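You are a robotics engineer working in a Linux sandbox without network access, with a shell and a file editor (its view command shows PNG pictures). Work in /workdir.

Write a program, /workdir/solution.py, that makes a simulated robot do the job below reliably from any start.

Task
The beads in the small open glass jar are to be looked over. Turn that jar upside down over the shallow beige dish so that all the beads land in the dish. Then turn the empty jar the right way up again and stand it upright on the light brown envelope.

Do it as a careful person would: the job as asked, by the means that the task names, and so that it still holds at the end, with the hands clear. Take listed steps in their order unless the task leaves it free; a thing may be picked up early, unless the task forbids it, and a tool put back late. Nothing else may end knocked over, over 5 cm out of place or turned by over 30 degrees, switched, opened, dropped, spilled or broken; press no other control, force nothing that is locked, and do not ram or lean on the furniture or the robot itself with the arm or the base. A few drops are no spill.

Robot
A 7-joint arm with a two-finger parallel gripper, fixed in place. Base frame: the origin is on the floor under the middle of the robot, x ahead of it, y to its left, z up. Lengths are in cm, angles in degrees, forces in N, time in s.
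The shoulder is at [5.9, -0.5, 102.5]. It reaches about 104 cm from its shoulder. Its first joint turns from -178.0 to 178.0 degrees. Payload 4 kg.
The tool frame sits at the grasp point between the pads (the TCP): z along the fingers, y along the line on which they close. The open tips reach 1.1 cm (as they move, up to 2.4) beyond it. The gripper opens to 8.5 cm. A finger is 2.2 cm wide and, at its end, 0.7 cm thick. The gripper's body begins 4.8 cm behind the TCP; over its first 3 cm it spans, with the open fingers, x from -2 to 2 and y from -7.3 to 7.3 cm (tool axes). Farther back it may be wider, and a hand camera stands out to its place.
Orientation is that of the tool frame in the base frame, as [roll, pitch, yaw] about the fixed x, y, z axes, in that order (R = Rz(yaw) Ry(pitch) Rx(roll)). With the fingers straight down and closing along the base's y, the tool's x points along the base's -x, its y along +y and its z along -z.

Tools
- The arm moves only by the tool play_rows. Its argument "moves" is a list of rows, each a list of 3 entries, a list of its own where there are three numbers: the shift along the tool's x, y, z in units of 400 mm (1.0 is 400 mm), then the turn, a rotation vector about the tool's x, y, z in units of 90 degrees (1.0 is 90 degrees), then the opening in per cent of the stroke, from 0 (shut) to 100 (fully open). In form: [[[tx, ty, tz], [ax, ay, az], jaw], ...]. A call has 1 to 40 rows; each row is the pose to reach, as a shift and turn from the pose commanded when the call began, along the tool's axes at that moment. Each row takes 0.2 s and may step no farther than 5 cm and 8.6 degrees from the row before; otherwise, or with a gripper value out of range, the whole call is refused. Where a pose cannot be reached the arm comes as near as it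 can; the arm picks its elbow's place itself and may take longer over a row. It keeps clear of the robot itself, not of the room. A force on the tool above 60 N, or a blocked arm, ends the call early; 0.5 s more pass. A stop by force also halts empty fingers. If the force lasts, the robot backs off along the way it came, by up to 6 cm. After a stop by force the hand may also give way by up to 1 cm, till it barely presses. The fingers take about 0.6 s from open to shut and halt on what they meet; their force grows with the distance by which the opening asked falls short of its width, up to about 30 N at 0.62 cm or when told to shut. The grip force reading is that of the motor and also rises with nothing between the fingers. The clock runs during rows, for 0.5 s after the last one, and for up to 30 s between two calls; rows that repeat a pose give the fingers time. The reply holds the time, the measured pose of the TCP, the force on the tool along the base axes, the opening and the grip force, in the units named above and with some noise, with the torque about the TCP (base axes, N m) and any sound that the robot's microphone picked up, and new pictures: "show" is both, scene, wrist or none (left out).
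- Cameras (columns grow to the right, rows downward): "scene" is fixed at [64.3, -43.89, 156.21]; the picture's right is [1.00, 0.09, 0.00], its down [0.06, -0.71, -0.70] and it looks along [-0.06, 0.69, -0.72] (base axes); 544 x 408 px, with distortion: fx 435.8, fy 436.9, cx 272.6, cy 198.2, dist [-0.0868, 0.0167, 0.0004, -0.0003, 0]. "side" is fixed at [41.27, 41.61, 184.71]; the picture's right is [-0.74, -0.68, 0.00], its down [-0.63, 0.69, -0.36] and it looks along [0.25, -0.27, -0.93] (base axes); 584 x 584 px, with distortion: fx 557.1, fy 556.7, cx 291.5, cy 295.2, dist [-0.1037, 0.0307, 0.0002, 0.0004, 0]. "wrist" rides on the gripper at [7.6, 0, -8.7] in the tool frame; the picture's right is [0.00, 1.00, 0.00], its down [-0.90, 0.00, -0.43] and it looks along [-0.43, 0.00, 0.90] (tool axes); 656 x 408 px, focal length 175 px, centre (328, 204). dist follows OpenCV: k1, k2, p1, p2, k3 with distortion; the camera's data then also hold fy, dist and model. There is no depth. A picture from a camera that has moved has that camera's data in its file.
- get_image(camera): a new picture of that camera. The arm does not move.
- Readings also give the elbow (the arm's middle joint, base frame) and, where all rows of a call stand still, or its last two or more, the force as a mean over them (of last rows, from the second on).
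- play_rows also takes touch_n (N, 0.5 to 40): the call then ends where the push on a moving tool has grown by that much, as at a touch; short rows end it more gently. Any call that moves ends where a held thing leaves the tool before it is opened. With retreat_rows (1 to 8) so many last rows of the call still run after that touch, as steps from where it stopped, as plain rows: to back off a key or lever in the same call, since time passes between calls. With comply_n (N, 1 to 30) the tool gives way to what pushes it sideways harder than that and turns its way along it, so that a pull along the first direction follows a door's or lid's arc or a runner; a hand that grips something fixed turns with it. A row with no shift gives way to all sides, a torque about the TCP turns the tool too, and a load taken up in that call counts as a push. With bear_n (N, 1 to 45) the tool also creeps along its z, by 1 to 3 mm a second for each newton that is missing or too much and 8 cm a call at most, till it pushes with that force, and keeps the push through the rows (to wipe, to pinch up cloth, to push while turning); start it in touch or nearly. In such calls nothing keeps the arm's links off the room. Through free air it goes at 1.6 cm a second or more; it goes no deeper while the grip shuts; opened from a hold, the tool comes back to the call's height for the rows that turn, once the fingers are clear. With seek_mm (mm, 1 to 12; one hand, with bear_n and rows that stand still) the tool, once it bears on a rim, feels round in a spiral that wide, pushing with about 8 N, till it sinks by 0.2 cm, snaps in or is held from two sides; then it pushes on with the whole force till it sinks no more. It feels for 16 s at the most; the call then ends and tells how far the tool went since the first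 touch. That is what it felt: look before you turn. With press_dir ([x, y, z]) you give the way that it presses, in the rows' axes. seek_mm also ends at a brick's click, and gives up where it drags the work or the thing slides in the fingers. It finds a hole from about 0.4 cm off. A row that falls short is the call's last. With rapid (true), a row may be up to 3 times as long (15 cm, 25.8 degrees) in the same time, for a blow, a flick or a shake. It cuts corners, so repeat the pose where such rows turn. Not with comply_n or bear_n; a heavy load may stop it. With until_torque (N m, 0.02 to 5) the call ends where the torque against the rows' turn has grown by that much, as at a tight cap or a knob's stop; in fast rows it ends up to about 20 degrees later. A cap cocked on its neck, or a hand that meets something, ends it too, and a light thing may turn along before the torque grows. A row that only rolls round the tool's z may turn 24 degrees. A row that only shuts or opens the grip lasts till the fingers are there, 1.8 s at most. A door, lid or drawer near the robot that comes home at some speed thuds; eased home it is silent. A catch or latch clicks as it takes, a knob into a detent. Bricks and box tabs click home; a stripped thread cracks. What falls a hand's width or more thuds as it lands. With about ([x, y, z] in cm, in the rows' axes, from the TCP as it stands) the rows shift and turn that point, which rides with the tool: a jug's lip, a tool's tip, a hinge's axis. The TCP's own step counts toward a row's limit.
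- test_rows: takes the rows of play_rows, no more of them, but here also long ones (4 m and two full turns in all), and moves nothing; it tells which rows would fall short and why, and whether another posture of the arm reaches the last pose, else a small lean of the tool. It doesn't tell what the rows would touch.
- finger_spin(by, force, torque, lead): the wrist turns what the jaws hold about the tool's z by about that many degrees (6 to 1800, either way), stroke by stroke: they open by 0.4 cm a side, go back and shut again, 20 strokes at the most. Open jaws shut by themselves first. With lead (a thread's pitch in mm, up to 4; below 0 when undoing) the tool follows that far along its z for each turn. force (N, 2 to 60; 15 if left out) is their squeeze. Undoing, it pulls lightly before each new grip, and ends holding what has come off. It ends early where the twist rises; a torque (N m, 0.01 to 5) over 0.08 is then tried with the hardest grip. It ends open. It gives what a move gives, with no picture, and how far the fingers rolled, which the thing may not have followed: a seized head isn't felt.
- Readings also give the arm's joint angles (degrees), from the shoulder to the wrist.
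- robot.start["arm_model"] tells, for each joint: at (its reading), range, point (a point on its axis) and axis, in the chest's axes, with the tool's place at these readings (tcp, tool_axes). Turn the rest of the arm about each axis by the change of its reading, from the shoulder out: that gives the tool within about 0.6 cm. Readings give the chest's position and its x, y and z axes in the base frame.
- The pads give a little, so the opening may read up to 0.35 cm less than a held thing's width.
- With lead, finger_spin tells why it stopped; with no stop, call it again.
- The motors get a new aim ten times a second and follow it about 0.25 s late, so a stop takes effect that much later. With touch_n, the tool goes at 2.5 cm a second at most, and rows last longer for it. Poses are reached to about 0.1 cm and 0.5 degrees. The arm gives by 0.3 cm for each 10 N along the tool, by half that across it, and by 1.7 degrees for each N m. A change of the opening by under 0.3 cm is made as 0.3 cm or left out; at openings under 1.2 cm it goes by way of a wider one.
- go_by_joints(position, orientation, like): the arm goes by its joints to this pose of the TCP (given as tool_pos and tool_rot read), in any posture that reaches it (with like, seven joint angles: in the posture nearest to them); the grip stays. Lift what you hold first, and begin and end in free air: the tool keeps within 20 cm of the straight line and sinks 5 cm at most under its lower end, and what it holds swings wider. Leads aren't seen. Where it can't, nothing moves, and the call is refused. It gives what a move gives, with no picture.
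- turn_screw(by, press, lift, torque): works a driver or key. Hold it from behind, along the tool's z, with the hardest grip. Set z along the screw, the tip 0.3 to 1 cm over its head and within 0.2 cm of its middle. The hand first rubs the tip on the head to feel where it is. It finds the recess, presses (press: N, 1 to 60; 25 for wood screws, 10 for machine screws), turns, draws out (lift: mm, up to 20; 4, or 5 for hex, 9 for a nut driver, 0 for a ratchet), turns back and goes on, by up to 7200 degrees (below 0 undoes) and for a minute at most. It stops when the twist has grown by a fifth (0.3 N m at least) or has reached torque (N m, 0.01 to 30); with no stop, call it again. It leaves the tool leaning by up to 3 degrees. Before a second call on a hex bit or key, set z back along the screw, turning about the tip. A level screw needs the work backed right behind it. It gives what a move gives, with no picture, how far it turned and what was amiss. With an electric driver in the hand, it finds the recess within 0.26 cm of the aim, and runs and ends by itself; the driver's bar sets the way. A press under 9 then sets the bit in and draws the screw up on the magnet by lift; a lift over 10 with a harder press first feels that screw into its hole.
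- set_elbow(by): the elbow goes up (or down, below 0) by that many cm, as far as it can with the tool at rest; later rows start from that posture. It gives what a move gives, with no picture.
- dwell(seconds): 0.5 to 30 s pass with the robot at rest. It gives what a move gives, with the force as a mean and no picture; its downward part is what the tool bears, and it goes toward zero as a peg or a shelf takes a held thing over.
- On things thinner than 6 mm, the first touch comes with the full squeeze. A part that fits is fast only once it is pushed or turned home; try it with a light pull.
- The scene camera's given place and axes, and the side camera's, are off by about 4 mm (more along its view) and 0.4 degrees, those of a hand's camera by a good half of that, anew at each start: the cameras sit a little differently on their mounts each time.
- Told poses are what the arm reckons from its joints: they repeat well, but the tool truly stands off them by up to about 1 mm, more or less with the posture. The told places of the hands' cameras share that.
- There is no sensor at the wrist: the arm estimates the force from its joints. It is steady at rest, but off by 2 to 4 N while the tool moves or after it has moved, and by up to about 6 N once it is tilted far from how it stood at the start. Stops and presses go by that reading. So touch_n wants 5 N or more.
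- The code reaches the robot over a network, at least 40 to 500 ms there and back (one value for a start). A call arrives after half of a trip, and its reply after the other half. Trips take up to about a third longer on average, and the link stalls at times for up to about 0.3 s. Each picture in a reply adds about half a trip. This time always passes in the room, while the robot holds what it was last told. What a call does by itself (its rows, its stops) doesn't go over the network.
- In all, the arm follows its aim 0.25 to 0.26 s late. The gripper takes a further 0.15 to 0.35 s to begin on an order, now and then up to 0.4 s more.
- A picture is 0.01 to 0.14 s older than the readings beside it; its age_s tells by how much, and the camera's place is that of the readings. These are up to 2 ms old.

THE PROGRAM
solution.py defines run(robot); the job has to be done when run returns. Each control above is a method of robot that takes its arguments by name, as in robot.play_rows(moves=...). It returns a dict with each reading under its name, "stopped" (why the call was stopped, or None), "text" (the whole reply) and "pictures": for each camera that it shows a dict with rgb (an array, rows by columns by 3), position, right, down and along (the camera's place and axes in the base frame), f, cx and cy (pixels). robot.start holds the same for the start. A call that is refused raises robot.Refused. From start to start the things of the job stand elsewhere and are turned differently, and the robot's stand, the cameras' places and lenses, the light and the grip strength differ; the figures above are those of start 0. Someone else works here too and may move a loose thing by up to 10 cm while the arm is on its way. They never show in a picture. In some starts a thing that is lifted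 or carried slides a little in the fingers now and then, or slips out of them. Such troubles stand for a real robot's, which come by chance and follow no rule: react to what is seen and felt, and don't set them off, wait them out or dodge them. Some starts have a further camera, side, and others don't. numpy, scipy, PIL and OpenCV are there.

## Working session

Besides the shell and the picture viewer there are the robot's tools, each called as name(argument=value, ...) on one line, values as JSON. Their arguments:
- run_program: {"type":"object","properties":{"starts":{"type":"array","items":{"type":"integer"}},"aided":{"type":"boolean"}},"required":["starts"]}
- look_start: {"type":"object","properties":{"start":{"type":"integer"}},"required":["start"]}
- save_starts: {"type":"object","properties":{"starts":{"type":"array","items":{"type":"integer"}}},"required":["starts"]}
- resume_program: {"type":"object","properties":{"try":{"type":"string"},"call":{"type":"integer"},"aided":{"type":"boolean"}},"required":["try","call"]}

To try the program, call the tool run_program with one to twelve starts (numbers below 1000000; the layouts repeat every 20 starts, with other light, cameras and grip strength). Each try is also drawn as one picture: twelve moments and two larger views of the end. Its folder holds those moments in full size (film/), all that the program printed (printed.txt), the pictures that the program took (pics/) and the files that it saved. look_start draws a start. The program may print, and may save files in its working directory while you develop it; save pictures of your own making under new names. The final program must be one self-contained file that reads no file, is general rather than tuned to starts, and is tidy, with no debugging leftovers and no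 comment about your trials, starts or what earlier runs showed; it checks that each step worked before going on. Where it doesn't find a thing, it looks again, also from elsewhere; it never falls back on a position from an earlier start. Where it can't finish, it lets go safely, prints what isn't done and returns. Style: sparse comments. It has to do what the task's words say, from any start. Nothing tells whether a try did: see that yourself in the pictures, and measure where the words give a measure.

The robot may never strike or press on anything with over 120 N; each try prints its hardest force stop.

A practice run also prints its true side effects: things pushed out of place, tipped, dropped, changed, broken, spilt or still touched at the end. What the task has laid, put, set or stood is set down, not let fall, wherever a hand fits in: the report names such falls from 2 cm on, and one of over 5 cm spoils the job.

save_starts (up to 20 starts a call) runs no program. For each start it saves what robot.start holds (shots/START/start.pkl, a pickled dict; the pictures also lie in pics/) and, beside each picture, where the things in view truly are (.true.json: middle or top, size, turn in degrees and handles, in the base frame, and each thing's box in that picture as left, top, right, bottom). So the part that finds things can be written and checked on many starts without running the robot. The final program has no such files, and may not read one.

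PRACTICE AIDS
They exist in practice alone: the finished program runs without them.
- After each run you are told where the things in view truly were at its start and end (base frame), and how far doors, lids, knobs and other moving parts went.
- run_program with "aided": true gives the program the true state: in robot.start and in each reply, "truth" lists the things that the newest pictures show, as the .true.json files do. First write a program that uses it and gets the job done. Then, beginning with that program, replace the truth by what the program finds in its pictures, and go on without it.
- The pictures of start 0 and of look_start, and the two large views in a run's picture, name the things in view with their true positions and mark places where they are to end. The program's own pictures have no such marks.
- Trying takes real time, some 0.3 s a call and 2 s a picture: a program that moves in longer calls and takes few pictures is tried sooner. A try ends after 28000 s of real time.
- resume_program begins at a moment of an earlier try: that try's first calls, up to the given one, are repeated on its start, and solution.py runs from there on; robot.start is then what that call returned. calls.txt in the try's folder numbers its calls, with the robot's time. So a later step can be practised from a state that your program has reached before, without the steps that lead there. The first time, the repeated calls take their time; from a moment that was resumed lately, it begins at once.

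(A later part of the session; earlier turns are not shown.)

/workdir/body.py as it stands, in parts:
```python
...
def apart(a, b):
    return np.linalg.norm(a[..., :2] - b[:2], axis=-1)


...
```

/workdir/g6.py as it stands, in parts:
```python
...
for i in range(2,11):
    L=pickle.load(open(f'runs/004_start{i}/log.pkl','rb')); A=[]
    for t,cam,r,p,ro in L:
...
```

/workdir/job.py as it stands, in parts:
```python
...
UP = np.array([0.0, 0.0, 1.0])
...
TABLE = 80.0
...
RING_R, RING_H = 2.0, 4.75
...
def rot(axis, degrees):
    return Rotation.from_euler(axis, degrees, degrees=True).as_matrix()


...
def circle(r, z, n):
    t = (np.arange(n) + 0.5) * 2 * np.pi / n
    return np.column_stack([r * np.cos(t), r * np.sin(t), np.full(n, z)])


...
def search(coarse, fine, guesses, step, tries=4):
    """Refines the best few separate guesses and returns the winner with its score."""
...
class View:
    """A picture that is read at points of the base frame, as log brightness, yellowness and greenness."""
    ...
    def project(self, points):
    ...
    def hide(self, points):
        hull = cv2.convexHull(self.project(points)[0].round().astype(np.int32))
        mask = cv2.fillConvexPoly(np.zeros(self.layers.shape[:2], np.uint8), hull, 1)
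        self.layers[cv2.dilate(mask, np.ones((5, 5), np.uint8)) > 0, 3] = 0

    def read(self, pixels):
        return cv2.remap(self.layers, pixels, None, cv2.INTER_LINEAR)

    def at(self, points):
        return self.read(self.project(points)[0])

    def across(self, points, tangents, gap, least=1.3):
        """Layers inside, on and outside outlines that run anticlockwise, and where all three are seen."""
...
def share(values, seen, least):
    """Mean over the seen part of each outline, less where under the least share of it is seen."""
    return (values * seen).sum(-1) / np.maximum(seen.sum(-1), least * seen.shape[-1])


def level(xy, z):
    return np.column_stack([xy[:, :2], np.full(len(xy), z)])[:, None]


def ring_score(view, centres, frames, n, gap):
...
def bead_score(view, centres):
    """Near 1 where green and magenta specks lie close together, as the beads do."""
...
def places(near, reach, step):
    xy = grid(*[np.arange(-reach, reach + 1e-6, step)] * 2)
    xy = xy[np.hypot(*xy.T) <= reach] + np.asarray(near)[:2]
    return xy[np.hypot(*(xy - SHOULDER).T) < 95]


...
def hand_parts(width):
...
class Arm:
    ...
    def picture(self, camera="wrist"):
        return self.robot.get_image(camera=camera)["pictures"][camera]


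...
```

run_program(starts=[16,17,18,19,20,21,22,23,24,25,26,27], aided=true)

```text
start 16: the program ran to its end; ended at 70 s after 44 calls; force stops 0; side effects: none; picture: runs/008_start16/film.png
truly, at the start (base frame, cm): bead jar middle [62.9, 3.7, 83.1], turned -162.0 degrees; scrap dish middle [61.3, -9.8, 81.5], turned -34.0 degrees; kraft envelope middle [65.2, 21.0, 80.0], turned 151.0 degrees
truly, at the end (base frame, cm): bead jar middle [64.9, 20.9, 83.2], turned -139.0 degrees; scrap dish middle [61.3, -9.8, 81.5], turned -34.0 degrees; kraft envelope middle [65.2, 21.0, 80.0], turned 151.0 degrees
truly, parts that move: tweezers leg turns from 0 (shut) to 4 (open) degrees: -0 at the start, -0 to -0 on the way, -0 at the end; clear press lid turns from 0 (shut) to 180 (open) degrees: -0 at the start, -0 to -0 on the way, -0 at the end
Done: the beads are in the dish and the jar stands on the envelope.

start 17: the program ran to its end; ended at 108 s after 71 calls; force stops 0; side effects: none; picture: runs/008_start17/film.png
truly, at the start (base frame, cm): bead jar middle [60.5, 17.9, 83.1], turned -119.0 degrees; scrap dish middle [69.4, -15.7, 81.5], turned 148.0 degrees; kraft envelope middle [65.5, 33.4, 80.0], turned 124.0 degrees
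truly, at the end (base frame, cm): bead jar middle [65.9, 33.2, 83.2], turned -94.0 degrees; scrap dish middle [69.4, -15.7, 81.5], turned 148.0 degrees; kraft envelope middle [65.5, 33.4, 80.0], turned 124.0 degrees
truly, parts that move: tweezers leg turns from 0 (shut) to 4 (open) degrees: -0 at the start, -0 to -0 on the way, -0 at the end; clear press lid turns from 0 (shut) to 180 (open) degrees: -0 at the start, -0 to -0 on the way, -0 at the end
Trouble: the jar is not standing where it was put
Done: the beads are in the dish and the jar stands on the envelope.

start 18: the program ran to its end; ended at 76 s after 44 calls; force stops 0; side effects: none; picture: runs/008_start18/film.png
truly, at the start (base frame, cm): bead jar middle [67.5, 11.6, 83.1], turned 27.0 degrees; scrap dish middle [60.7, -12.4, 81.5], turned 81.0 degrees; kraft envelope middle [67.9, 37.5, 80.0], turned 46.0 degrees
truly, at the end (base frame, cm): bead jar middle [67.8, 37.6, 83.2], turned 59.0 degrees; scrap dish middle [60.7, -12.4, 81.5], turned 81.0 degrees; kraft envelope middle [67.9, 37.5, 80.0], turned 46.0 degrees
truly, parts that move: tweezers leg turns from 0 (shut) to 4 (open) degrees: -0 at the start, -0 to -0 on the way, -0 at the end; clear press lid turns from 0 (shut) to 180 (open) degrees: -0 at the start, -0 to -0 on the way, -0 at the end
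Done: the beads are in the dish and the jar stands on the envelope.

start 19: the program ran to its end; ended at 103 s after 60 calls; force stops 0; side effects: none; picture: runs/008_start19/film.png
truly, at the start (base frame, cm): bead jar middle [66.4, 23.6, 83.1], turned 50.0 degrees; scrap dish middle [69.3, -7.4, 81.5], turned -5.0 degrees; kraft envelope middle [72.3, 39.9, 80.0], turned -26.0 degrees
truly, at the end (base frame, cm): bead jar middle [72.7, 39.8, 83.2], turned 65.0 degrees; scrap dish middle [69.3, -7.4, 81.5], turned -5.0 degrees; kraft envelope middle [72.3, 39.9, 80.0], turned -26.0 degrees
truly, parts that move: tweezers leg turns from 0 (shut) to 4 (open) degrees: -0 at the start, -0 to -0 on the way, -0 at the end; clear press lid turns from 0 (shut) to 180 (open) degrees: -0 at the start, -0 to -0 on the way, -0 at the end
Trouble: the jar slipped out of the fingers
Done: the beads are in the dish and the jar stands on the envelope.

start 20: the program ran to its end; ended at 102 s after 58 calls; force stops 0; side effects: none; picture: runs/008_start20/film.png
truly, at the start (base frame, cm): bead jar middle [61.7, 20.8, 83.1], turned 85.0 degrees; scrap dish middle [75.9, -2.0, 81.5], turned 65.0 degrees; kraft envelope middle [69.0, 48.7, 80.0], turned -67.0 degrees
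truly, at the end (base frame, cm): bead jar middle [69.1, 48.6, 83.2], turned 135.0 degrees; scrap dish middle [75.9, -2.0, 81.5], turned 65.0 degrees; kraft envelope middle [69.0, 48.7, 80.0], turned -67.0 degrees
truly, parts that move: tweezers leg turns from 0 (shut) to 4 (open) degrees: -0 at the start, -0 to -0 on the way, -0 at the end; clear press lid turns from 0 (shut) to 180 (open) degrees: -0 at the start, -0 to -0 on the way, -0 at the end
Trouble: the jar slipped out of the fingers
Done: the beads are in the dish and the jar stands on the envelope.

start 21: the program ran to its end; ended at 76 s after 44 calls; force stops 0; side effects: none; picture: runs/008_start21/film.png
truly, at the start (base frame, cm): bead jar middle [61.0, 5.7, 83.1], turned -37.0 degrees; scrap dish middle [52.1, -4.7, 81.5], turned 76.0 degrees; kraft envelope middle [51.2, 24.1, 80.0], turned -79.0 degrees
truly, at the end (base frame, cm): bead jar middle [51.3, 24.2, 83.2], turned -26.0 degrees; scrap dish middle [52.1, -4.7, 81.5], turned 76.0 degrees; kraft envelope middle [51.2, 24.1, 80.0], turned -79.0 degrees; big acorn mask middle [77.2, 17.5, 80.2], turned -80.0 degrees; slim acorn mask middle [79.7, 16.8, 80.2], turned -80.0 degrees
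truly, parts that move: tweezers leg turns from 0 (shut) to 4 (open) degrees: -0 at the start, -0 to -0 on the way, -0 at the end; clear press lid turns from 0 (shut) to 180 (open) degrees: -0 at the start, -0 to -0 on the way, -0 at the end
Done: the beads are in the dish and the jar stands on the envelope.

start 22: the program ran to its end; ended at 67 s after 44 calls; force stops 0; side effects: none; picture: runs/008_start22/film.png
truly, at the start (base frame, cm): bead jar middle [53.3, -1.0, 83.1], turned -135.0 degrees; scrap dish middle [67.8, 1.7, 81.5], turned 120.0 degrees; kraft envelope middle [63.5, 26.1, 80.0], turned 147.0 degrees
truly, at the end (base frame, cm): bead jar middle [63.6, 26.0, 83.2], turned -88.0 degrees; scrap dish middle [67.8, 1.7, 81.5], turned 120.0 degrees; kraft envelope middle [63.5, 26.1, 80.0], turned 147.0 degrees
truly, parts that move: tweezers leg turns from 0 (shut) to 4 (open) degrees: -0 at the start, -0 to -0 on the way, -0 at the end; clear press lid turns from 0 (shut) to 180 (open) degrees: -0 at the start, -0 to -0 on the way, -0 at the end
Done: the beads are in the dish and the jar stands on the envelope.

start 23: the program ran to its end; ended at 71 s after 44 calls; force stops 0; side effects: none; picture: runs/008_start23/film.png
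truly, at the start (base frame, cm): bead jar middle [69.8, -0.1, 83.1], turned 104.0 degrees; scrap dish middle [63.9, -15.2, 81.5], turned -148.0 degrees; kraft envelope middle [67.1, 31.7, 80.0], turned 162.0 degrees
truly, at the end (base frame, cm): bead jar middle [67.1, 31.6, 83.2], turned 138.0 degrees; scrap dish middle [63.9, -15.2, 81.5], turned -148.0 degrees; kraft envelope middle [67.1, 31.7, 80.0], turned 162.0 degrees
truly, parts that move: tweezers leg turns from 0 (shut) to 4 (open) degrees: -0 at the start, -0 to -0 on the way, -0 at the end; clear press lid turns from 0 (shut) to 180 (open) degrees: -0 at the start, -0 to -0 on the way, -0 at the end
Done: the beads are in the dish and the jar stands on the envelope.

start 24: the program ran to its end; ended at 75 s after 44 calls; force stops 0; side effects: none; picture: runs/008_start24/film.png
truly, at the start (base frame, cm): bead jar middle [67.6, 10.9, 83.1], turned 10.0 degrees; scrap dish middle [54.1, -11.2, 81.5], turned 91.0 degrees; kraft envelope middle [61.6, 38.2, 80.0], turned -65.0 degrees
truly, at the end (base frame, cm): bead jar middle [61.8, 38.1, 83.2], turned 41.0 degrees; scrap dish middle [54.1, -11.2, 81.5], turned 91.0 degrees; kraft envelope middle [61.6, 38.2, 80.0], turned -65.0 degrees
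truly, parts that move: tweezers leg turns from 0 (shut) to 4 (open) degrees: -0 at the start, -0 to -0 on the way, -0 at the end; clear press lid turns from 0 (shut) to 180 (open) degrees: -0 at the start, -0 to -0 on the way, -0 at the end
Done: the beads are in the dish and the jar stands on the envelope.

start 25: the program ran to its end; ended at 77 s after 57 calls; force stops 0; side effects: none; picture: runs/008_start25/film.png
truly, at the start (base frame, cm): bead jar middle [53.6, 16.2, 83.1], turned -135.0 degrees; scrap dish middle [57.4, -9.5, 81.5], turned 135.0 degrees; kraft envelope middle [56.2, 36.5, 80.0], turned 109.0 degrees
truly, at the end (base frame, cm): bead jar middle [56.1, 36.4, 83.2], turned -102.0 degrees; scrap dish middle [57.4, -9.5, 81.5], turned 135.0 degrees; kraft envelope middle [56.2, 36.5, 80.0], turned 109.0 degrees
truly, parts that move: tweezers leg turns from 0 (shut) to 4 (open) degrees: -0 at the start, -0 to -0 on the way, -0 at the end; clear press lid turns from 0 (shut) to 180 (open) degrees: -0 at the start, -0 to -0 on the way, -0 at the end
Done: the beads are in the dish and the jar stands on the envelope.

start 26: the program ran to its end; ended at 80 s after 44 calls; force stops 0; side effects: none; picture: runs/008_start26/film.png
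truly, at the start (base frame, cm): bead jar middle [61.6, 20.2, 83.1], turned 23.0 degrees; scrap dish middle [79.2, -15.9, 81.5], turned -4.0 degrees; kraft envelope middle [71.8, 49.9, 80.0], turned 34.0 degrees
truly, at the end (base frame, cm): bead jar middle [72.0, 49.9, 83.2], turned 69.0 degrees; scrap dish middle [79.2, -15.9, 81.5], turned -4.0 degrees; kraft envelope middle [71.8, 49.9, 80.0], turned 34.0 degrees
truly, parts that move: tweezers leg turns from 0 (shut) to 4 (open) degrees: -0 at the start, -0 to -0 on the way, -0 at the end; clear press lid turns from 0 (shut) to 180 (open) degrees: -0 at the start, -0 to -0 on the way, -0 at the end
Done: the beads are in the dish and the jar stands on the envelope.

start 27: the program ran to its end; ended at 80 s after 44 calls; force stops 0; side effects: none; picture: runs/008_start27/film.png
truly, at the start (base frame, cm): bead jar middle [64.2, 8.7, 83.1], turned 125.0 degrees; scrap dish middle [66.7, -12.1, 81.5], turned 121.0 degrees; kraft envelope middle [61.4, 26.4, 80.0], turned 66.0 degrees
truly, at the end (base frame, cm): bead jar middle [61.6, 26.3, 83.2], turned 146.0 degrees; scrap dish middle [66.7, -12.1, 81.5], turned 121.0 degrees; kraft envelope middle [61.4, 26.4, 80.0], turned 66.0 degrees; big acorn mask middle [77.2, 22.5, 80.2], turned -80.0 degrees
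truly, parts that move: tweezers leg turns from 0 (shut) to 4 (open) degrees: -0 at the start, -0 to -0 on the way, -0 at the end; clear press lid turns from 0 (shut) to 180 (open) degrees: -0 at the start, -0 to -0 on the way, -0 at the end
Done: the beads are in the dish and the jar stands on the envelope.
```

```bash
cd /workdir; cat > summ.py <<'EOF'
import sys,glob,re,numpy as np
for d in sorted(glob.glob('runs/'+sys.argv[1]+'_start*'),key=lambda s:int(s.split('start')[1])):
    L=open(d+'/notes.txt').read().split('\n')
    ez=min(float(m.group(1)) for l in L for m in [re.search(r' ez ([\d.]+)',l)] if m)
    g=[float(m.group(2)) for l in L for m in [re.search(r' w ([\d.]+) ([\d.]+)',l)] if m and 4.7<float(m.group(1))<5.6]
    S={}
    for l in L:
        m=re.match(r'\s+(\w+) \[(.*)\] s ([-\d.]+)( err ([\d.]+))?',l)
        if m: S.setdefault(m.group(1),[]).append((float(m.group(3)),float(m.group(5) or 0),m.group(2)))
    ih=[np.array(m.group(1).split(),float) for l in L for m in [re.search(r'IMG.* ih \[(.*?)\]',l)] if m and re.search('pour|place',l)]
    s=f"{d[9:]:11s} ez {ez:.0f} grip {np.median(g) if g else 0:.0f}"
    for k in ('find_jar','find_dish','find_envelope','find_held_ring'):
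        if k in S: s+=f" {k[5:9]} {min(x[0] for x in S[k]):.2f}/{max(x[1] for x in S[k]):.1f}"
    s+=' fits '+'|'.join(' '.join(x.split()) for x in dict.fromkeys(x[2] for x in S.get('find_held_ring',[])) if not x.startswith(' 1.56  0.   -0.25'))
    if ih: s+=f' ih {ih[-1]}'
    s+=' shorts %d'%sum('fall short' in l or 'out of reach' in l for l in L)
    print(s)
EOF
python summ.py 007; python summ.py 008; grep -n "left the\|sound\|thud" runs/008*/notes.txt | cut -c1-230
```

```text
start11     ez 104 grip 14 jar 0.67/0.2 dish 0.41/0.2 enve 0.79/0.2 held 1.17/0.0 fits 2.37 -0.01 -0.32 13.12|1.24 -0.01 -0.66 24.38 ih [-0.3 -0.1  0.1] shorts 0
start13     ez 104 grip 27 jar 0.36/0.4 dish 0.67/0.5 enve 0.41/0.1 held 0.99/0.0 fits 1.63 -0.03 0.07 17.5 ih [0.1 0.1 0.7] shorts 0
start14     ez 96 grip 20 jar 0.40/0.3 dish 0.63/0.5 enve 0.12/10.0 held 1.19/0.0 fits  ih [0.1 0.  0.5] shorts 0
start15     ez 104 grip 18 jar 0.48/0.3 dish 0.64/0.4 enve 0.73/0.3 held 1.03/0.0 fits 1.77 0. -0.72 21.25 ih [0.1 0.  0. ] shorts 0
start16     ez 104 grip 32 jar 0.38/0.3 dish 0.73/0.4 enve 0.36/14.1 held 1.06/0.0 fits 1.77 0.05 -0.02 21.25 ih [ 0.2 -0.   0.5] shorts 0
start17     ez 100 grip 27 jar 0.15/3.4 dish 0.66/0.2 enve 0.39/9.0 held 1.04/0.0 fits  ih [0.2 0.  0.4] shorts 0
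start18     ez 106 grip 25 jar 0.38/0.3 dish 0.62/0.3 enve 0.59/0.5 held 1.11/0.0 fits 2.27 -0.01 -0.66 21.25 ih [ 0.8 -0.1 -0.2] shorts 0
start19     ez 99 grip 19 jar 0.31/0.2 dish 0.70/0.5 enve 0.43/0.2 held 1.05/0.0 fits 1.73 0. 0.13 14.38 ih [ 0.2 -0.   0.7] shorts 0
start20     ez 94 grip 29 jar 0.55/0.2 dish 0.62/0.5 enve 0.39/0.3 held 1.12/0.0 fits 2.55 -0.01 -0.64 16.25 ih [1.  0.1 0.1] shorts 0
start21     ez 109 grip 26 jar 0.46/0.3 dish 0.62/0.2 enve 0.21/10.4 held 1.06/0.0 fits  ih [-0.1 -0.   0.2] shorts 0
start22     ez 98 grip 34 jar 0.24/0.2 dish 0.56/0.2 enve 0.37/10.3 held 1.13/0.0 fits  ih [-0.1  0.   0.3] shorts 0
start23     ez 100 grip 21 jar 0.24/0.3 dish 0.62/0.2 enve 0.24/2.5 held 1.14/0.0 fits  ih [-0.   0.1  0.3] shorts 0
start24     ez 111 grip 43 jar 0.33/0.3 dish 0.55/0.2 enve 0.30/0.5 held 0.97/0.0 fits  ih [0.1 0.  0.4] shorts 0
start25     ez 106 grip 37 jar 0.41/0.2 dish 0.49/0.2 enve 0.25/5.1 held 1.15/0.0 fits  ih [ 0.  -0.1  0.3] shorts 10
start26     ez 92 grip 29 jar 0.57/0.3 dish 0.68/0.4 enve 0.59/0.4 held 1.06/0.0 fits  ih [ 0.1 -0.1  0.3] shorts 0
start27     ez 101 grip 40 jar 0.24/0.3 dish 0.60/0.5 enve 0.35/7.8 held 1.02/0.0 fits  ih [0.1 0.  0.7] shorts 0
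runs/008_start19/notes.txt:23:14 pour/aim/carry play 24.2 [66.05, 23.11, 87.57] th0 [64, 62, 29, 87, 64, 50, -136] ez 121.98 w 4.4 0.1 F [0, -3, -3] stopped in row 1: the held thing left the tool; the commanded pose is 
runs/008_start20/notes.txt:21:12 pick play 22.7 [61.48, 21.14, 87.03] th1 [68, 62, 31, 90, 57, 54, -137] ez 122.1 w 4.03 0.1 F [1, -2, -2] stopped in row 5: the held thing left the tool; the commanded pose is 
```

```bash
cd /workdir; grep -A12 "^3[89] " runs/008_start17/notes.txt | cut -c1-170 | head -24; echo; grep -A200 "pour/aim/plan" runs/008_start25/notes.txt | cut -c1-150 | head -45
```

```text
38 place/set_down play 66.3 [58.35, 36.27, 85.92] th0 [78, 64, 29, 88, 65, 51, -139] ez 120.7 w 8.53 0.1 F [5, 1, -1] 
39 check play 67.1 [58.36, 36.3, 85.87] th0 [78, 64, 29, 87, 65, 51, -139] ez 120.7 w 8.53 0.0 F [5, 1, -1] 
40 check IMG jar [65.9, 33.3, 83.2] 0 ih [ 0.2 -0.1  8.5] dish [69.4, -15.7] env [65.5, 33.4]
      find_jar [62.69 34.47] s 0.24 err 3.42
41 let_go play 68.3 [58.36, 36.3, 85.88] th0 [78, 64, 29, 87, 65, 51, -139] ez 120.7 w 8.53 0.1 F [5, 1, -1] 
42 let_go play 69.9 [58.37, 36.31, 99.92] th0 [78, 48, 29, 87, 62, 56, -123] ez 130.11 w 8.53 0.1 F [3, 1, -2] 
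43 survey go_b 74.8 [44.0, 17.03, 107.01] th45 [24, 0, -11, 107, 18, 52, -44] ez 144.62 w 8.53 0.1 F [0, 1, -1] 
44 survey IMG jar [65.9, 33.3, 83.2] 0 ih [  9.5 -16.4  30.8] dish [69.4, -15.7] env [65.5, 33.4]
      find_jar [66.11 33.25] s 0.15 err 0.22
      find_dish [ 69.33 -15.69] s 0.77 err 0.08
      find_envelope [ 65.66  33.3  125.  ] s 0.78 err 0.19
45 survey go_b 79.6 [51.98, -8.02, 103.98] th44 [-62, 13, -58, 106, 11, 42, 2] ez 143.57 w 8.53 0.1 F [2, 2, 2] 
46 survey IMG jar [65.9, 33.3, 83.2] 0 ih [  3.7 -41.2  24.9] dish [69.4, -15.7] env [65.5, 33.4]
      find_jar [66.07 33.32] s 0.43 err 0.18

13 pour/aim/plan_pour test would fall short: row 13 (row 13: joint 2, 6 at its end (1 is at the shoulder); short by 0.5 cm and 43.0 degrees; another p
14 pour/aim/plan_pour test would fall short: row 13 (row 13: joint 2, 6 at its end (1 is at the shoulder); short by 0.4 cm and 34.0 degrees; another p
15 pour/aim/plan_pour test would fall short: row 13 (row 13: joint 2, 6 at its end (1 is at the shoulder); short by 0.6 cm and 51.0 degrees; another p
16 pour/aim/plan_pour test would fall short: row 13 (row 13: joint 2, 6 at its end (1 is at the shoulder); short by 0.4 cm and 31.0 degrees; another p
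17 pour/aim/plan_pour test would fall short: row 13 (row 13: joint 2, 6 at its end (1 is at the shoulder); short by 0.6 cm and 45.0 degrees; another p
18 pour/aim/plan_pour test would fall short: row 13 (row 13: joint 2, 6 at its end (1 is at the shoulder); short by 0.3 cm and 21.0 degrees; another p
19 pour/aim/plan_pour test would fall short: row 13 (row 13: joint 2, 6 at its end (1 is at the shoulder); short by 0.3 cm and 23.0 degrees; another p
20 pour/aim/plan_pour test would fall short: row 13 (row 13: joint 2, 6 at its end (1 is at the shoulder); short by 0.8 cm and 57.0 degrees; another p
21 pour/aim/plan_pour test would fall short: row 13 (row 13: joint 2, 6 at its end (1 is at the shoulder); short by 0.7 cm and 51.0 degrees; another p
22 pour/aim/plan_pour test would fall short: row 13 (row 13: joint 2, 6 at its end (1 is at the shoulder); short by 0.5 cm and 40.0 degrees; another p
23 pour/aim/plan_pour test every row is in reach
24 pour/aim/carry play 24.4 [62.57, -0.53, 87.7] th0 [40, 68, 27, 68, 40, 80, -128] ez 118.28 w 5.05 37.1 F [0, 0, -1] 
25 pour/aim IMG jar [62.6, -0.8, 87.6] 0 ih [-0.  -0.   0.3] dish [57.4, -9.5] env [56.2, 36.5]
      find_held_ring [ 1.56  0.   -0.25 20.  ] s 1.15
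      find_dish [57.31 -9.66] s 0.49 err 0.18
26 pour/aim/plan_pour test every row is in reach
27 pour/aim/carry play 26.3 [60.73, 8.44, 87.56] th0 [43, 74, 26, 50, 33, 98, -125] ez 113.89 w 5.05 36.3 F [1, -1, -2] 
28 pour/aim IMG jar [60.8, 8.1, 87.5] 0 ih [ 0.1 -0.1  0.3] dish [57.4, -9.5] env [56.2, 36.5]
      find_held_ring [ 1.56  0.   -0.25 20.  ] s 1.21
      find_dish [57.46 -9.55] s 0.72 err 0.08
29 pour/aim/carry play 30.9 [58.46, -4.3, 88.16] th70 [-4, 33, 0, 95, 2, 43, -94] ez 137.9 w 5.05 37.0 F [0, -1, -2] 
30 pour/aim IMG jar [58.5, -4.3, 87.8] 70 ih [-0.   0.   0.4] dish [57.4, -9.5] env [56.2, 36.5]
      find_held_ring [ 1.56  0.   -0.25 20.  ] s 1.41
      find_dish [57.35 -9.62] s 0.84 err 0.13
31 pour/aim/tip play 33.2 [58.13, -4.99, 86.57] th95 [-35, 39, -22, 97, -19, 41, -67] ez 135.11 w 5.05 37.1 F [1, -1, 0] 
32 pour/aim IMG jar [58.3, -4.9, 86.3] 95 ih [ 0.  -0.1  0.3] dish [57.4, -9.5] env [56.2, 36.5]
      find_held_ring [ 1.56  0.   -0.25 20.  ] s 1.43
      find_dish [57.31 -9.7 ] s 0.69 err 0.22
33 pour/tip play 39.2 [57.78, -7.21, 87.47] th135 [-60, 64, -38, 86, -33, 61, -46] ez 121.11 w 5.05 36.9 F [2, 0, 0] 
34 pour IMG jar [57.9, -6.9, 87.3] 135 ih [ 0.  -0.   0.4] dish [57.4, -9.5] env [56.2, 36.5]
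      find_held_ring [ 1.56  0.   -0.25 20.  ] s 1.46
35 pour/tip play 43.2 [57.4, -8.53, 90.02] th155 [-64, 76, -42, 80, -38, 73, -43] ez 113.2 w 5.05 36.6 F [5, 0, 0] 
36 pour IMG jar [57.6, -8.2, 90.0] 155 ih [-0.  -0.1  0.4] dish [57.4, -9.5] env [56.2, 36.5]
      find_held_ring [ 1.56  0.   -0.25 20.  ] s 1.46
37 pour/tip play 47.1 [57.21, -10.04, 97.23] th180 [-66, 86, -49, 76, -46, 86, -46] ez 105.6 w 5.05 36.4 F [4, 0, 0] 
38 pour IMG jar [57.3, -9.7, 97.4] 180 ih [-0.   0.   0.4] dish [57.4, -9.5] env [56.2, 36.5]
      find_held_ring [ 1.56  0.   -0.25 20.  ] s 1.45
39 pour/beads_in_jar IMG jar [57.3, -9.7, 97.4] 180 ih [-0.   0.   0.4] dish [57.4, -9.5] env [56.2, 36.5]
40 pour/tip play 52.4 [58.36, -4.34, 89.41] th70 [-7, 32, -4, 94, 4, 45, -96] ez 138.32 w 5.05 36.1 F [1, 0, -1] 
41 pour IMG jar [58.5, -4.3, 89.1] 70 ih [-0.1 -0.1  0.3] dish [57.4, -9.5] env [56.2, 36.5]
      find_held_ring [ 1.56  0.   -0.25 20.  ] s 1.39
      find_dish [57.35 -9.62] s 0.84 err 0.13
42 pour/carry play 56.0 [58.75, -1.39, 87.64] th0 [39, 66, 24, 72, 40, 83, -132] ez 119.6 w 5.05 36.8 F [0, -1, -2] 
43 place/heading test every row is in reach
44 place/carry play 59.4 [56.48, 24.34, 87.58] th0 [73, 55, 25, 111, 86, 49, -161] ez 126.61 w 5.05 36.9 F [3, -1, -2] 
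```

```bash
cd /workdir; cat > data2.py <<'EOF'
from job import *
import job,pickle,sys,time,glob,re
np.set_printoptions(precision=2,suppress=True,linewidth=200)
def load(pred,pats=('runs/007_start*','runs/008_start*'),hand=True):
    out=[]
    for d in sorted(sum([glob.glob(p) for p in pats],[])):
        L=pickle.load(open(d+'/log.pkl','rb'))
        off=np.array(re.search(r'camera_offset \[(.*?)\]',open(d+'/notes.txt').read()).group(1).split(),float)
        for i,e in enumerate(L):
            if not pred(e): continue
            for cam,pic in e['r']['pictures'].items():
                p=np.array(e['pose'][0]); R=rot('xyz',e['pose'][1]); v=View(pic,R@off if cam=='wrist' else 0.)
                if cam=='wrist' and hand:
                    for part in hand_parts(e['width']): v.hide(p+part@R.T)
                v.R=R; v.p=p; v.tag=e['tag']; v.T=e['T']; v.d=d[5:]; v.width=e['width']; v.cam=cam; v.n=e.get('n')
                out.append(v)
    return out
def crop(v,c,size=(120,120),z=2):
    u=v.project(np.array(c,float)[None])[0][0]
    im=cv2.getRectSubPix(v.picture['rgb'][...,::-1].copy(),size,(float(u[0]),float(u[1])))
    im=cv2.resize(im,None,fx=z,fy=z,interpolation=cv2.INTER_CUBIC); cv2.putText(im,v.d[9:]+' '+str(v.n),(2,12),0,.4,(0,0,255),1); return im
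def sheet(ims,cols,name='v/w.jpg'):
    ims=list(ims)
    while len(ims)%cols: ims.append(ims[0]*0)
    cv2.imwrite(name,np.vstack([np.hstack(ims[i:i+cols]) for i in range(0,len(ims),cols)]),[1,90])
EOF
python - <<'EOF'
from data2 import *
for d in sorted(glob.glob('runs/00[78]_start*')):
    L=pickle.load(open(d+'/log.pkl','rb'))
    for n in ('bead jar','scrap dish','kraft envelope'):
        P=np.array([e['T'][n]['centre'][:2] for e in L[:(4 if n=='bead jar' else 999)] if n in e['T']])
        if np.abs(P-P[0]).max()>0.15: print(d,n,P[0],P[-1])
V=load(lambda e:e['tag'] in('check',''))
ims=[]
for d in dict.fromkeys(v.d for v in V):
    W=[v for v in V if v.d==d]
    for v,(sz,z) in zip([W[0],W[-2],W[-1]],((100,1.6),(80,2),(40,4))): ims.append(crop(v,v.T['bead jar']['centre'],(sz,sz),z))
sheet(ims,9)
EOF
```

```text
(no output)
```

View /workdir/v/w.jpg

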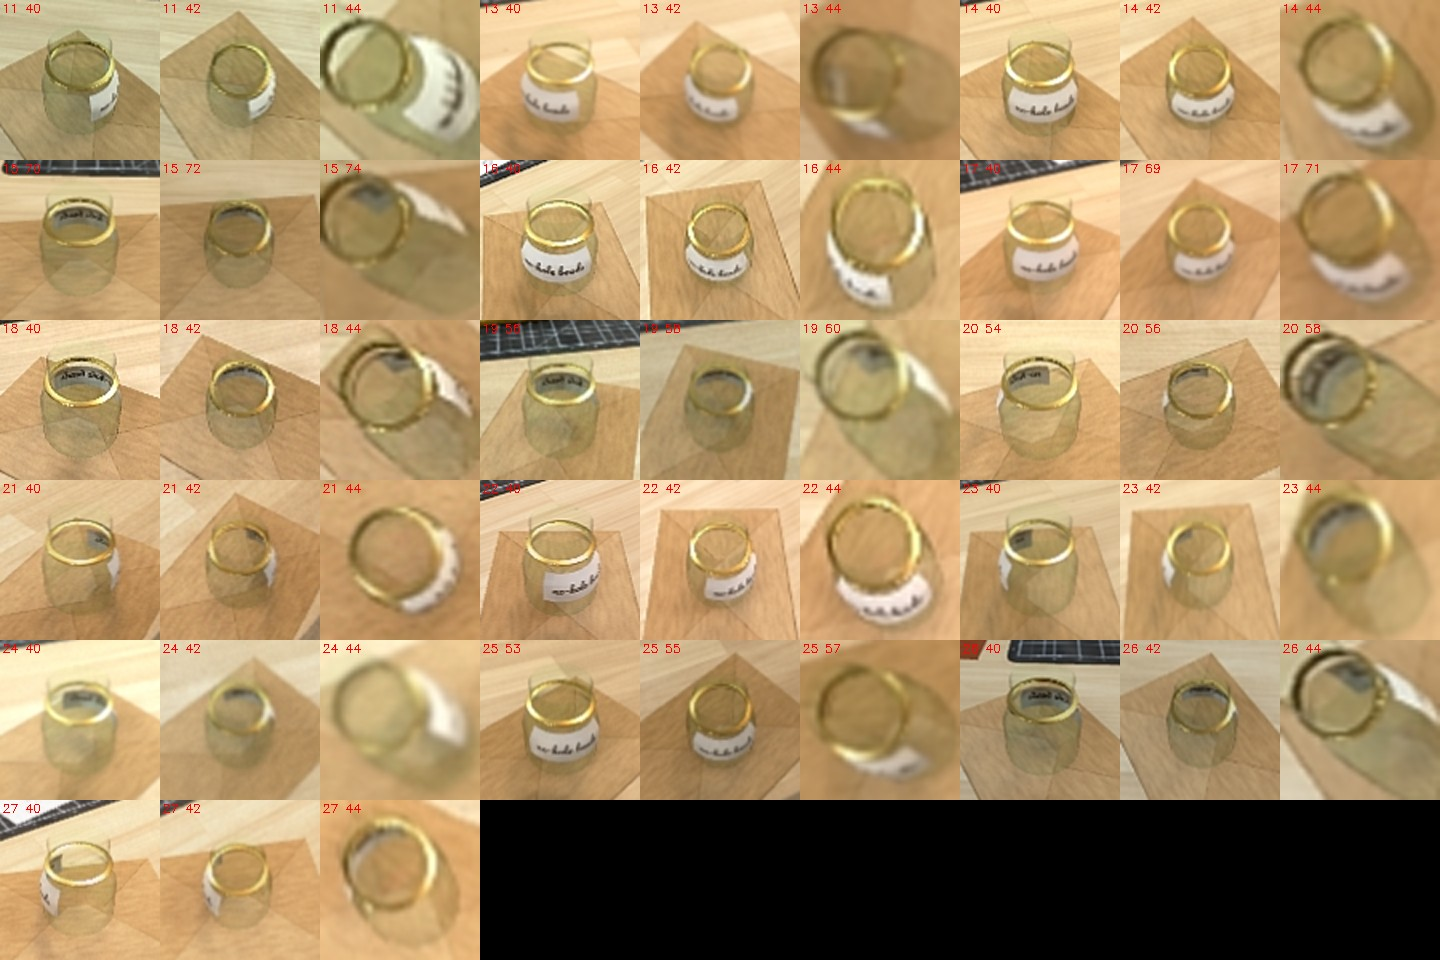

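```bash
cd /workdir; cat > t10.py <<'EOF'
from data2 import *
V=load(lambda e:e['tag'] in('check','','survey','pick') and e['width']>8)
def feats(v,xy,n,gap):
    ring=circle(RING_R,0,n); c=level(xy,TABLE+RING_H)
    i,on,o,seen=v.across(c+ring,np.cross(UP,ring),gap,1.8)
    f=[ring_score(v,c,np.eye(3),n,gap)]
    W=np.float32([1,1.5,3])
    a,b=(on-i)[...,:3]*W,(on-o)[...,:3]*W
    d=(a*b).sum(-1); f.append(share(np.tanh(np.sign(d)*np.sqrt(np.abs(d))/0.2),seen,.7))
    # green tint of the ring and glass against the surroundings
    ins=v.at(level(xy,TABLE)+np.vstack([circle(1.3,z,6) for z in (0.8,2.4,4.0)])); outs=v.at(level(xy,TABLE+2.5)+circle(5.0,0,16))
    g=np.median(ins[...,2],-1)-np.median(outs[...,2],-1); f.append(np.tanh(g/0.04))
    f.append(bead_score(v,level(xy,TABLE)))
    return np.array(f).T
D=[]
for v in V:
    c=np.array(v.T['bead jar']['centre'][:2]); empty=np.hypot(*(c-v.T['kraft envelope']['centre'][:2]))<2
    near=places(c,0.5,0.1); far=places(c,16,0.2); far=far[apart(far,c)>1.2]
    Ff=np.vstack([feats(v,far[i:i+4000],48,.35) for i in range(0,len(far),4000)])
    D.append((v.d,v.tag,empty,feats(v,near,48,.35),Ff,apart(near,c),v.p[2]))
pickle.dump(D,open('/tmp/D.pkl','wb'))
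EOF
time python t10.py; cat > t11.py <<'EOF'
import pickle,numpy as np
np.set_printoptions(precision=2,suppress=True,linewidth=200)
D=pickle.load(open('/tmp/D.pkl','rb'))
for w in ([1,0,0,0],[0,1,0,0],[.5,.5,0,0],[.3,.7,0,0],[.5,.5,.1,0],[.5,.5,.2,0],[.3,.7,.15,0],[.5,.5,0,.3],[.5,.5,.1,.3],[1,0,0,.4]):
    s=str(w).ljust(22)
    for name,sel in (('empty near',lambda d:d[2] and d[6]<100),('empty far',lambda d:d[2] and d[6]>100),('full near',lambda d:not d[2] and d[6]<100),('full far',lambda d:not d[2] and d[6]>100)):
        R=np.array([((d[3]@w).max(),(d[4]@w).max()) for d in D if sel(d)])
        s+=f' | {name} {R[:,0].min():.2f}/{R[:,1].max():.2f} gap {(R[:,0]-R[:,1]).min():.2f}'
    print(s)
EOF
python t11.py
```

```text
[1, 0, 0, 0]           | empty near 0.22/0.27 gap -0.01 | empty far 0.15/0.12 gap 0.06 | full near 0.34/0.29 gap 0.25 | full far 0.15/0.11 gap 0.06
[0, 1, 0, 0]           | empty near 0.36/0.60 gap -0.16 | empty far 0.33/0.43 gap 0.06 | full near 0.48/0.74 gap 0.00 | full far -0.00/0.41 gap -0.11
[0.5, 0.5, 0, 0]       | empty near 0.22/0.31 gap -0.01 | empty far 0.26/0.19 gap 0.08 | full near 0.49/0.35 gap 0.27 | full far 0.12/0.20 gap 0.06
[0.3, 0.7, 0, 0]       | empty near 0.28/0.38 gap -0.06 | empty far 0.30/0.29 gap 0.09 | full near 0.49/0.49 gap 0.18 | full far 0.07/0.28 gap -0.01
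[0.5, 0.5, 0.1, 0]     | empty near 0.30/0.30 gap 0.07 | empty far 0.34/0.20 gap 0.19 | full near 0.52/0.37 gap 0.30 | full far 0.02/0.21 gap -0.04
[0.5, 0.5, 0.2, 0]     | empty near 0.37/0.32 gap 0.12 | empty far 0.43/0.25 gap 0.27 | full near 0.56/0.46 gap 0.32 | full far -0.07/0.24 gap -0.18
[0.3, 0.7, 0.15, 0]    | empty near 0.39/0.40 gap 0.02 | empty far 0.43/0.29 gap 0.21 | full near 0.60/0.50 gap 0.26 | full far -0.07/0.31 gap -0.15
[0.5, 0.5, 0, 0.3]     | empty near 0.22/0.31 gap -0.01 | empty far 0.26/0.29 gap 0.08 | full near 0.78/0.51 gap 0.42 | full far 0.40/0.32 gap 0.13
[0.5, 0.5, 0.1, 0.3]   | empty near 0.30/0.30 gap 0.07 | empty far 0.34/0.23 gap 0.19 | full near 0.82/0.57 gap 0.41 | full far 0.31/0.41 gap 0.02
[1, 0, 0, 0.4]         | empty near 0.23/0.27 gap 0.02 | empty far 0.15/0.36 gap 0.06 | full near 0.71/0.55 gap 0.30 | full far 0.53/0.41 gap 0.13
real	0m53.523s
user	0m48.131s
sys	0m9.492s
```

```bash
cd /workdir; cat > t10.py <<'EOF'
from data2 import *
V=load(lambda e:e['tag'] in('check','','survey','pick') and e['width']>8)
def feats(v,xy,n,gap):
    ring=circle(RING_R,0,n); c=level(xy,TABLE+RING_H)
    i,on,o,seen=v.across(c+ring,np.cross(UP,ring),gap,1.8)
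    Y=[q[...,1]+2*q[...,2] for q in (i,on,o)]; G=[q[...,0] for q in (i,on,o)]; T=[q[...,2] for q in (i,on,o)]
    def ridge(q): return 0.5*np.minimum(q[1]-q[0],q[1]-q[2])+0.25*(2*q[1]-q[0]-q[2])
    def strict(q): return np.minimum(q[1]-q[0],q[1]-q[2])
    ry=ridge(Y); rb=np.maximum(strict(G),strict([-g for g in G]))
    f=[share(np.tanh(ry/.25),seen,.7), share(np.tanh(np.maximum(ry,rb)/.25),seen,.7), share(np.tanh(np.maximum(strict(Y),rb)/.2),seen,.7), share(np.tanh(ridge(T)/.05),seen,.7)]
    ins=v.at(level(xy,TABLE)+np.vstack([circle(1.5,z,6) for z in (0.5,2.4,4.5)])); outs=v.at(level(xy,TABLE+2.5)+circle(5.0,0,16))
    g=np.median(ins[...,2],-1)-np.median(outs[...,2],-1); f.append(np.tanh(g/0.04))
    f.append(np.tanh((np.median(on[...,2],-1)-np.median(outs[...,2],-1))/0.08))
    f.append(bead_score(v,level(xy,TABLE)))
    return np.array(f).T
D=[]
for v in V:
    c=np.array(v.T['bead jar']['centre'][:2]); empty=np.hypot(*(c-v.T['kraft envelope']['centre'][:2]))<2
    near=places(c,0.5,0.1); far=places(c,16,0.2); far=far[apart(far,c)>1.2]
    Ff=np.vstack([feats(v,far[i:i+4000],48,.35) for i in range(0,len(far),4000)])
    D.append((v.d,v.tag,empty,feats(v,near,48,.35),Ff,apart(near,c),v.p[2]))
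pickle.dump(D,open('/tmp/D.pkl','wb'))
EOF
python t10.py; cat > t11.py <<'EOF'
import pickle,numpy as np
np.set_printoptions(precision=2,suppress=True,linewidth=200)
D=pickle.load(open('/tmp/D.pkl','rb'))
for w in ([1,0,0,0,0,0,0],[0,1,0,0,0,0,0],[0,0,1,0,0,0,0],[0,0,0,1,0,0,0],[0,1,0,0,.2,0,0],[0,0,1,0,.2,0,0],[0,1,0,0,0,.2,0],[0,0,1,0,0,.2,0],[0,0,1,0,.1,.1,0],[0,0,.7,.3,.1,.1,0],[0,0,.7,.3,0,0,0],[0,1,0,0,0,0,.4],[0,0,1,0,0,0,.4],[0,0,1,0,0,.1,.3],[0,0,.7,.3,0,0,.3]):
    s=str(w).ljust(32)
    for name,sel in (('e near',lambda d:d[2] and d[6]<100),('e far',lambda d:d[2] and d[6]>100),('f near',lambda d:not d[2] and d[6]<100),('f far',lambda d:not d[2] and d[6]>100)):
        R=np.array([((d[3]@w).max(),(d[4]@w).max()) for d in D if sel(d)])
        s+=f' | {name} {R[:,0].min():.2f}/{R[:,1].max():.2f} gap {(R[:,0]-R[:,1]).min():.2f}'
    print(s)
EOF
python t11.py
```

```text
[1, 0, 0, 0, 0, 0, 0]            | e near 0.22/0.27 gap -0.01 | e far 0.15/0.12 gap 0.06 | f near 0.34/0.29 gap 0.25 | f far 0.15/0.11 gap 0.06
[0, 1, 0, 0, 0, 0, 0]            | e near 0.47/0.63 gap 0.03 | e far 0.26/0.42 gap -0.00 | f near 0.49/0.68 gap 0.13 | f far 0.27/0.37 gap 0.00
[0, 0, 1, 0, 0, 0, 0]            | e near 0.45/0.65 gap -0.03 | e far 0.24/0.47 gap -0.06 | f near 0.50/0.70 gap 0.10 | f far 0.25/0.41 gap -0.01
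[0, 0, 0, 1, 0, 0, 0]            | e near 0.31/0.33 gap 0.08 | e far 0.23/0.20 gap 0.12 | f near 0.30/0.30 gap 0.15 | f far 0.08/0.15 gap -0.05
[0, 1, 0, 0, 0.2, 0, 0]          | e near 0.62/0.65 gap 0.16 | e far 0.43/0.39 gap 0.18 | f near 0.62/0.72 gap 0.19 | f far 0.24/0.45 gap -0.01
[0, 0, 1, 0, 0.2, 0, 0]          | e near 0.57/0.66 gap 0.05 | e far 0.40/0.44 gap 0.12 | f near 0.63/0.76 gap 0.20 | f far 0.21/0.46 gap -0.02
[0, 1, 0, 0, 0, 0.2, 0]          | e near 0.63/0.63 gap 0.18 | e far 0.39/0.40 gap 0.13 | f near 0.63/0.73 gap 0.26 | f far 0.31/0.37 gap 0.08
[0, 0, 1, 0, 0, 0.2, 0]          | e near 0.59/0.63 gap 0.11 | e far 0.37/0.46 gap 0.08 | f near 0.64/0.75 gap 0.26 | f far 0.34/0.40 gap 0.07
[0, 0, 1, 0, 0.1, 0.1, 0]        | e near 0.58/0.64 gap 0.09 | e far 0.38/0.45 gap 0.10 | f near 0.64/0.74 gap 0.24 | f far 0.28/0.41 gap 0.04
[0, 0, 0.7, 0.3, 0.1, 0.1, 0]    | e near 0.57/0.48 gap 0.21 | e far 0.38/0.29 gap 0.19 | f near 0.59/0.49 gap 0.32 | f far 0.24/0.29 gap 0.09
[0, 0, 0.7, 0.3, 0, 0, 0]        | e near 0.41/0.46 gap 0.04 | e far 0.23/0.31 gap 0.03 | f near 0.44/0.47 gap 0.20 | f far 0.20/0.29 gap 0.06
[0, 1, 0, 0, 0, 0, 0.4]          | e near 0.47/0.63 gap 0.02 | e far 0.26/0.43 gap -0.00 | f near 0.84/0.87 gap 0.26 | f far 0.64/0.58 gap 0.19
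[0, 0, 1, 0, 0, 0, 0.4]          | e near 0.45/0.65 gap -0.05 | e far 0.24/0.47 gap -0.06 | f near 0.89/0.88 gap 0.29 | f far 0.61/0.56 gap 0.16
[0, 0, 1, 0, 0, 0.1, 0.3]        | e near 0.52/0.64 gap 0.04 | e far 0.30/0.46 gap 0.01 | f near 0.87/0.85 gap 0.32 | f far 0.57/0.50 gap 0.21
[0, 0, 0.7, 0.3, 0, 0, 0.3]      | e near 0.41/0.46 gap 0.04 | e far 0.23/0.31 gap 0.03 | f near 0.74/0.64 gap 0.30 | f far 0.47/0.42 gap 0.18
```

```bash
cd /workdir; cat > t11.py <<'EOF'
import pickle,numpy as np,itertools
np.set_printoptions(precision=2,suppress=True,linewidth=200)
D=pickle.load(open('/tmp/D.pkl','rb'))
rng=np.random.default_rng(0); W=rng.dirichlet(np.ones(7)*.6,60)
D2=[]
for d in D:
    S=d[4]@W.T; idx=np.unique(np.argsort(-S,0)[:8]); D2.append((d[0],d[1],d[2],d[3],d[4][idx],d[5],d[6]))
def ev(w,sel): 
    R=np.array([((d[3]@w).max(),(d[4]@w).max()) for d in D2 if sel(d)]); return R[:,0].min(),R[:,1].max(),(R[:,0]-R[:,1]).min()
for name,sel,free in (('empty',lambda d:d[2],[0,1,3,4,5]),('full',lambda d:not d[2],[0,1,3,5,6])):
    out=[]
    for c in itertools.product(range(0,11,1),repeat=4):
        if sum(c)>10: continue
        w=np.zeros(7); w[free]=np.r_[c,10-sum(c)]/10
        a,b,g=ev(w,sel); out.append((a-b+g,a,b,g,w))
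    out.sort(key=lambda x:-x[0])
    for o in out[:8]: print(name,np.array(o[1:4]),o[4],'near',np.array(ev(o[4],lambda d:sel(d) and d[6]<100)),'far',np.array(ev(o[4],lambda d:sel(d) and d[6]>100)))
for w in ([.3,.3,0,.2,.1,.1,0],[.2,.4,0,.2,.2,0,0],[.3,.3,0,.2,0,0,.3],[.3,.3,0,.2,0,.1,.3],[.3,.3,0,.2,.2,0,0]):
    w=np.array(w); print(w,[np.array(ev(w,lambda d:d[2]==e and (d[6]>100)==f)) for e in (True,False) for f in (False,True)])
EOF
python t11.py
```

```text
empty [0.44 0.39 0.2 ] [0.1 0.3 0.  0.2 0.2 0.2 0. ] near [0.5  0.39 0.2 ] far [0.44 0.34 0.2 ]
empty [0.39 0.35 0.21] [0.2 0.5 0.  0.  0.1 0.2 0. ] near [0.49 0.35 0.24] far [0.39 0.31 0.21]
empty [0.39 0.34 0.2 ] [0.2 0.4 0.  0.1 0.1 0.2 0. ] near [0.48 0.34 0.21] far [0.39 0.28 0.2 ]
empty [0.44 0.38 0.18] [0.1 0.2 0.  0.3 0.2 0.2 0. ] near [0.47 0.38 0.18] far [0.44 0.34 0.19]
empty [0.44 0.38 0.18] [0.  0.1 0.  0.5 0.2 0.2 0. ] near [0.46 0.38 0.19] far [0.44 0.35 0.18]
empty [0.39 0.34 0.19] [0.3 0.4 0.  0.  0.1 0.2 0. ] near [0.46 0.34 0.19] far [0.39 0.28 0.2 ]
empty [0.44 0.39 0.19] [0.  0.2 0.  0.4 0.2 0.2 0. ] near [0.49 0.39 0.21] far [0.44 0.35 0.19]
empty [0.45 0.4  0.2 ] [0.1 0.4 0.  0.1 0.2 0.2 0. ] near [0.54 0.4  0.22] far [0.45 0.36 0.2 ]
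full [0.36 0.39 0.18] [0.4 0.3 0.  0.  0.  0.1 0.2] near [0.52 0.39 0.25] far [0.36 0.27 0.18]
full [0.36 0.38 0.17] [0.5 0.3 0.  0.  0.  0.  0.2] near [0.51 0.38 0.23] far [0.36 0.23 0.17]
full [0.29 0.32 0.18] [0.5 0.4 0.  0.  0.  0.  0.1] near [0.47 0.32 0.25] far [0.29 0.16 0.18]
full [0.29 0.34 0.19] [0.3 0.4 0.  0.1 0.  0.1 0.1] near [0.49 0.34 0.28] far [0.29 0.2  0.19]
full [0.28 0.31 0.17] [0.6 0.3 0.  0.  0.  0.  0.1] near [0.45 0.31 0.25] far [0.28 0.16 0.17]
full [0.37 0.4  0.18] [0.4 0.4 0.  0.  0.  0.  0.2] near [0.53 0.4  0.24] far [0.37 0.25 0.18]
full [0.3  0.35 0.2 ] [0.4 0.4 0.  0.  0.  0.1 0.1] near [0.48 0.35 0.27] far [0.3 0.2 0.2]
full [0.35 0.36 0.15] [0.6 0.2 0.  0.  0.  0.  0.2] near [0.5  0.36 0.23] far [0.35 0.22 0.15]
[0.3 0.3 0.  0.2 0.1 0.1 0. ] [array([0.42, 0.3 , 0.13]), array([0.34, 0.23, 0.21]), array([0.41, 0.28, 0.25]), array([0.15, 0.18, 0.04])]
[0.2 0.4 0.  0.2 0.2 0.  0. ] [array([0.42, 0.37, 0.12]), array([0.36, 0.24, 0.2 ]), array([0.45, 0.39, 0.23]), array([ 0.12,  0.27, -0.02])]
[0.3 0.3 0.  0.2 0.  0.  0.3] [array([0.27, 0.28, 0.06]), array([0.19, 0.28, 0.06]), array([0.54, 0.51, 0.27]), array([0.43, 0.34, 0.17])]
[0.3 0.3 0.  0.2 0.  0.1 0.3] [array([0.34, 0.3 , 0.11]), array([0.26, 0.18, 0.14]), array([0.61, 0.52, 0.3 ]), array([0.47, 0.36, 0.19])]
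[0.3 0.3 0.  0.2 0.2 0.  0. ] [array([0.36, 0.34, 0.08]), array([0.36, 0.24, 0.2 ]), array([0.41, 0.35, 0.22]), array([ 0.1 ,  0.25, -0.04])]
```

```bash
cd /workdir; cat >> t11.py <<'EOF'
print()
for w in ([.25,.5,0,0,0,.2,0],[.25,.5,0,0,0,.25,0],[.2,.5,0,0,0,.3,0],[.25,.5,0,0,0,.2,.25],[.25,.5,0,0,0,.1,.25],[.25,.5,0,0,0,.0,.3],[.3,.45,0,0,0,.25,0],[.3,.45,0,0,0,.1,.25]):
    w=np.array(w); print(w,[np.array(ev(w,lambda d:d[2]==e and (d[6]>100)==f)) for e in (True,False) for f in (False,True)])
EOF
python t11.py | tail -8; python - <<'EOF'
from data2 import *
V=load(lambda e:e['tag']=='place')
ims=[]
for v in V[:12]:
    im=v.picture['rgb'][...,::-1].copy(); m=v.layers[...,3]<.5; im[m]=im[m]//2+np.uint8([60,0,0]); im=cv2.resize(im,None,fx=.62,fy=.62,interpolation=cv2.INTER_AREA); cv2.putText(im,v.d[9:],(2,12),0,.5,(0,0,255),1); ims.append(im)
sheet(ims,3)
EOF
```

```text
[0.25 0.5  0.   0.   0.   0.2  0.  ] [array([0.42, 0.35, 0.17]), array([0.32, 0.23, 0.17]), array([0.45, 0.37, 0.24]), array([0.22, 0.18, 0.13])]
[0.25 0.5  0.   0.   0.   0.25 0.  ] [array([0.46, 0.38, 0.21]), array([0.35, 0.26, 0.17]), array([0.47, 0.38, 0.26]), array([0.23, 0.2 , 0.13])]
[0.2 0.5 0.  0.  0.  0.3 0. ] [array([0.49, 0.41, 0.24]), array([0.37, 0.29, 0.16]), array([0.49, 0.41, 0.27]), array([0.24, 0.23, 0.13])]
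[0.25 0.5  0.   0.   0.   0.2  0.25] [array([0.42, 0.36, 0.17]), array([0.32, 0.23, 0.17]), array([0.7 , 0.59, 0.32]), array([0.46, 0.39, 0.23])]
[0.25 0.5  0.   0.   0.   0.1  0.25] [array([0.35, 0.34, 0.1 ]), array([0.25, 0.22, 0.11]), array([0.64, 0.53, 0.28]), array([0.44, 0.35, 0.2 ])]
[0.25 0.5  0.   0.   0.   0.   0.3 ] [array([0.27, 0.34, 0.02]), array([0.19, 0.28, 0.03]), array([0.58, 0.52, 0.24]), array([0.46, 0.37, 0.16])]
[0.3  0.45 0.   0.   0.   0.25 0.  ] [array([0.44, 0.37, 0.2 ]), array([0.35, 0.26, 0.17]), array([0.46, 0.36, 0.26]), array([0.23, 0.19, 0.14])]
[0.3  0.45 0.   0.   0.   0.1  0.25] [array([0.33, 0.31, 0.1 ]), array([0.25, 0.2 , 0.11]), array([0.63, 0.5 , 0.27]), array([0.43, 0.34, 0.2 ])]
```

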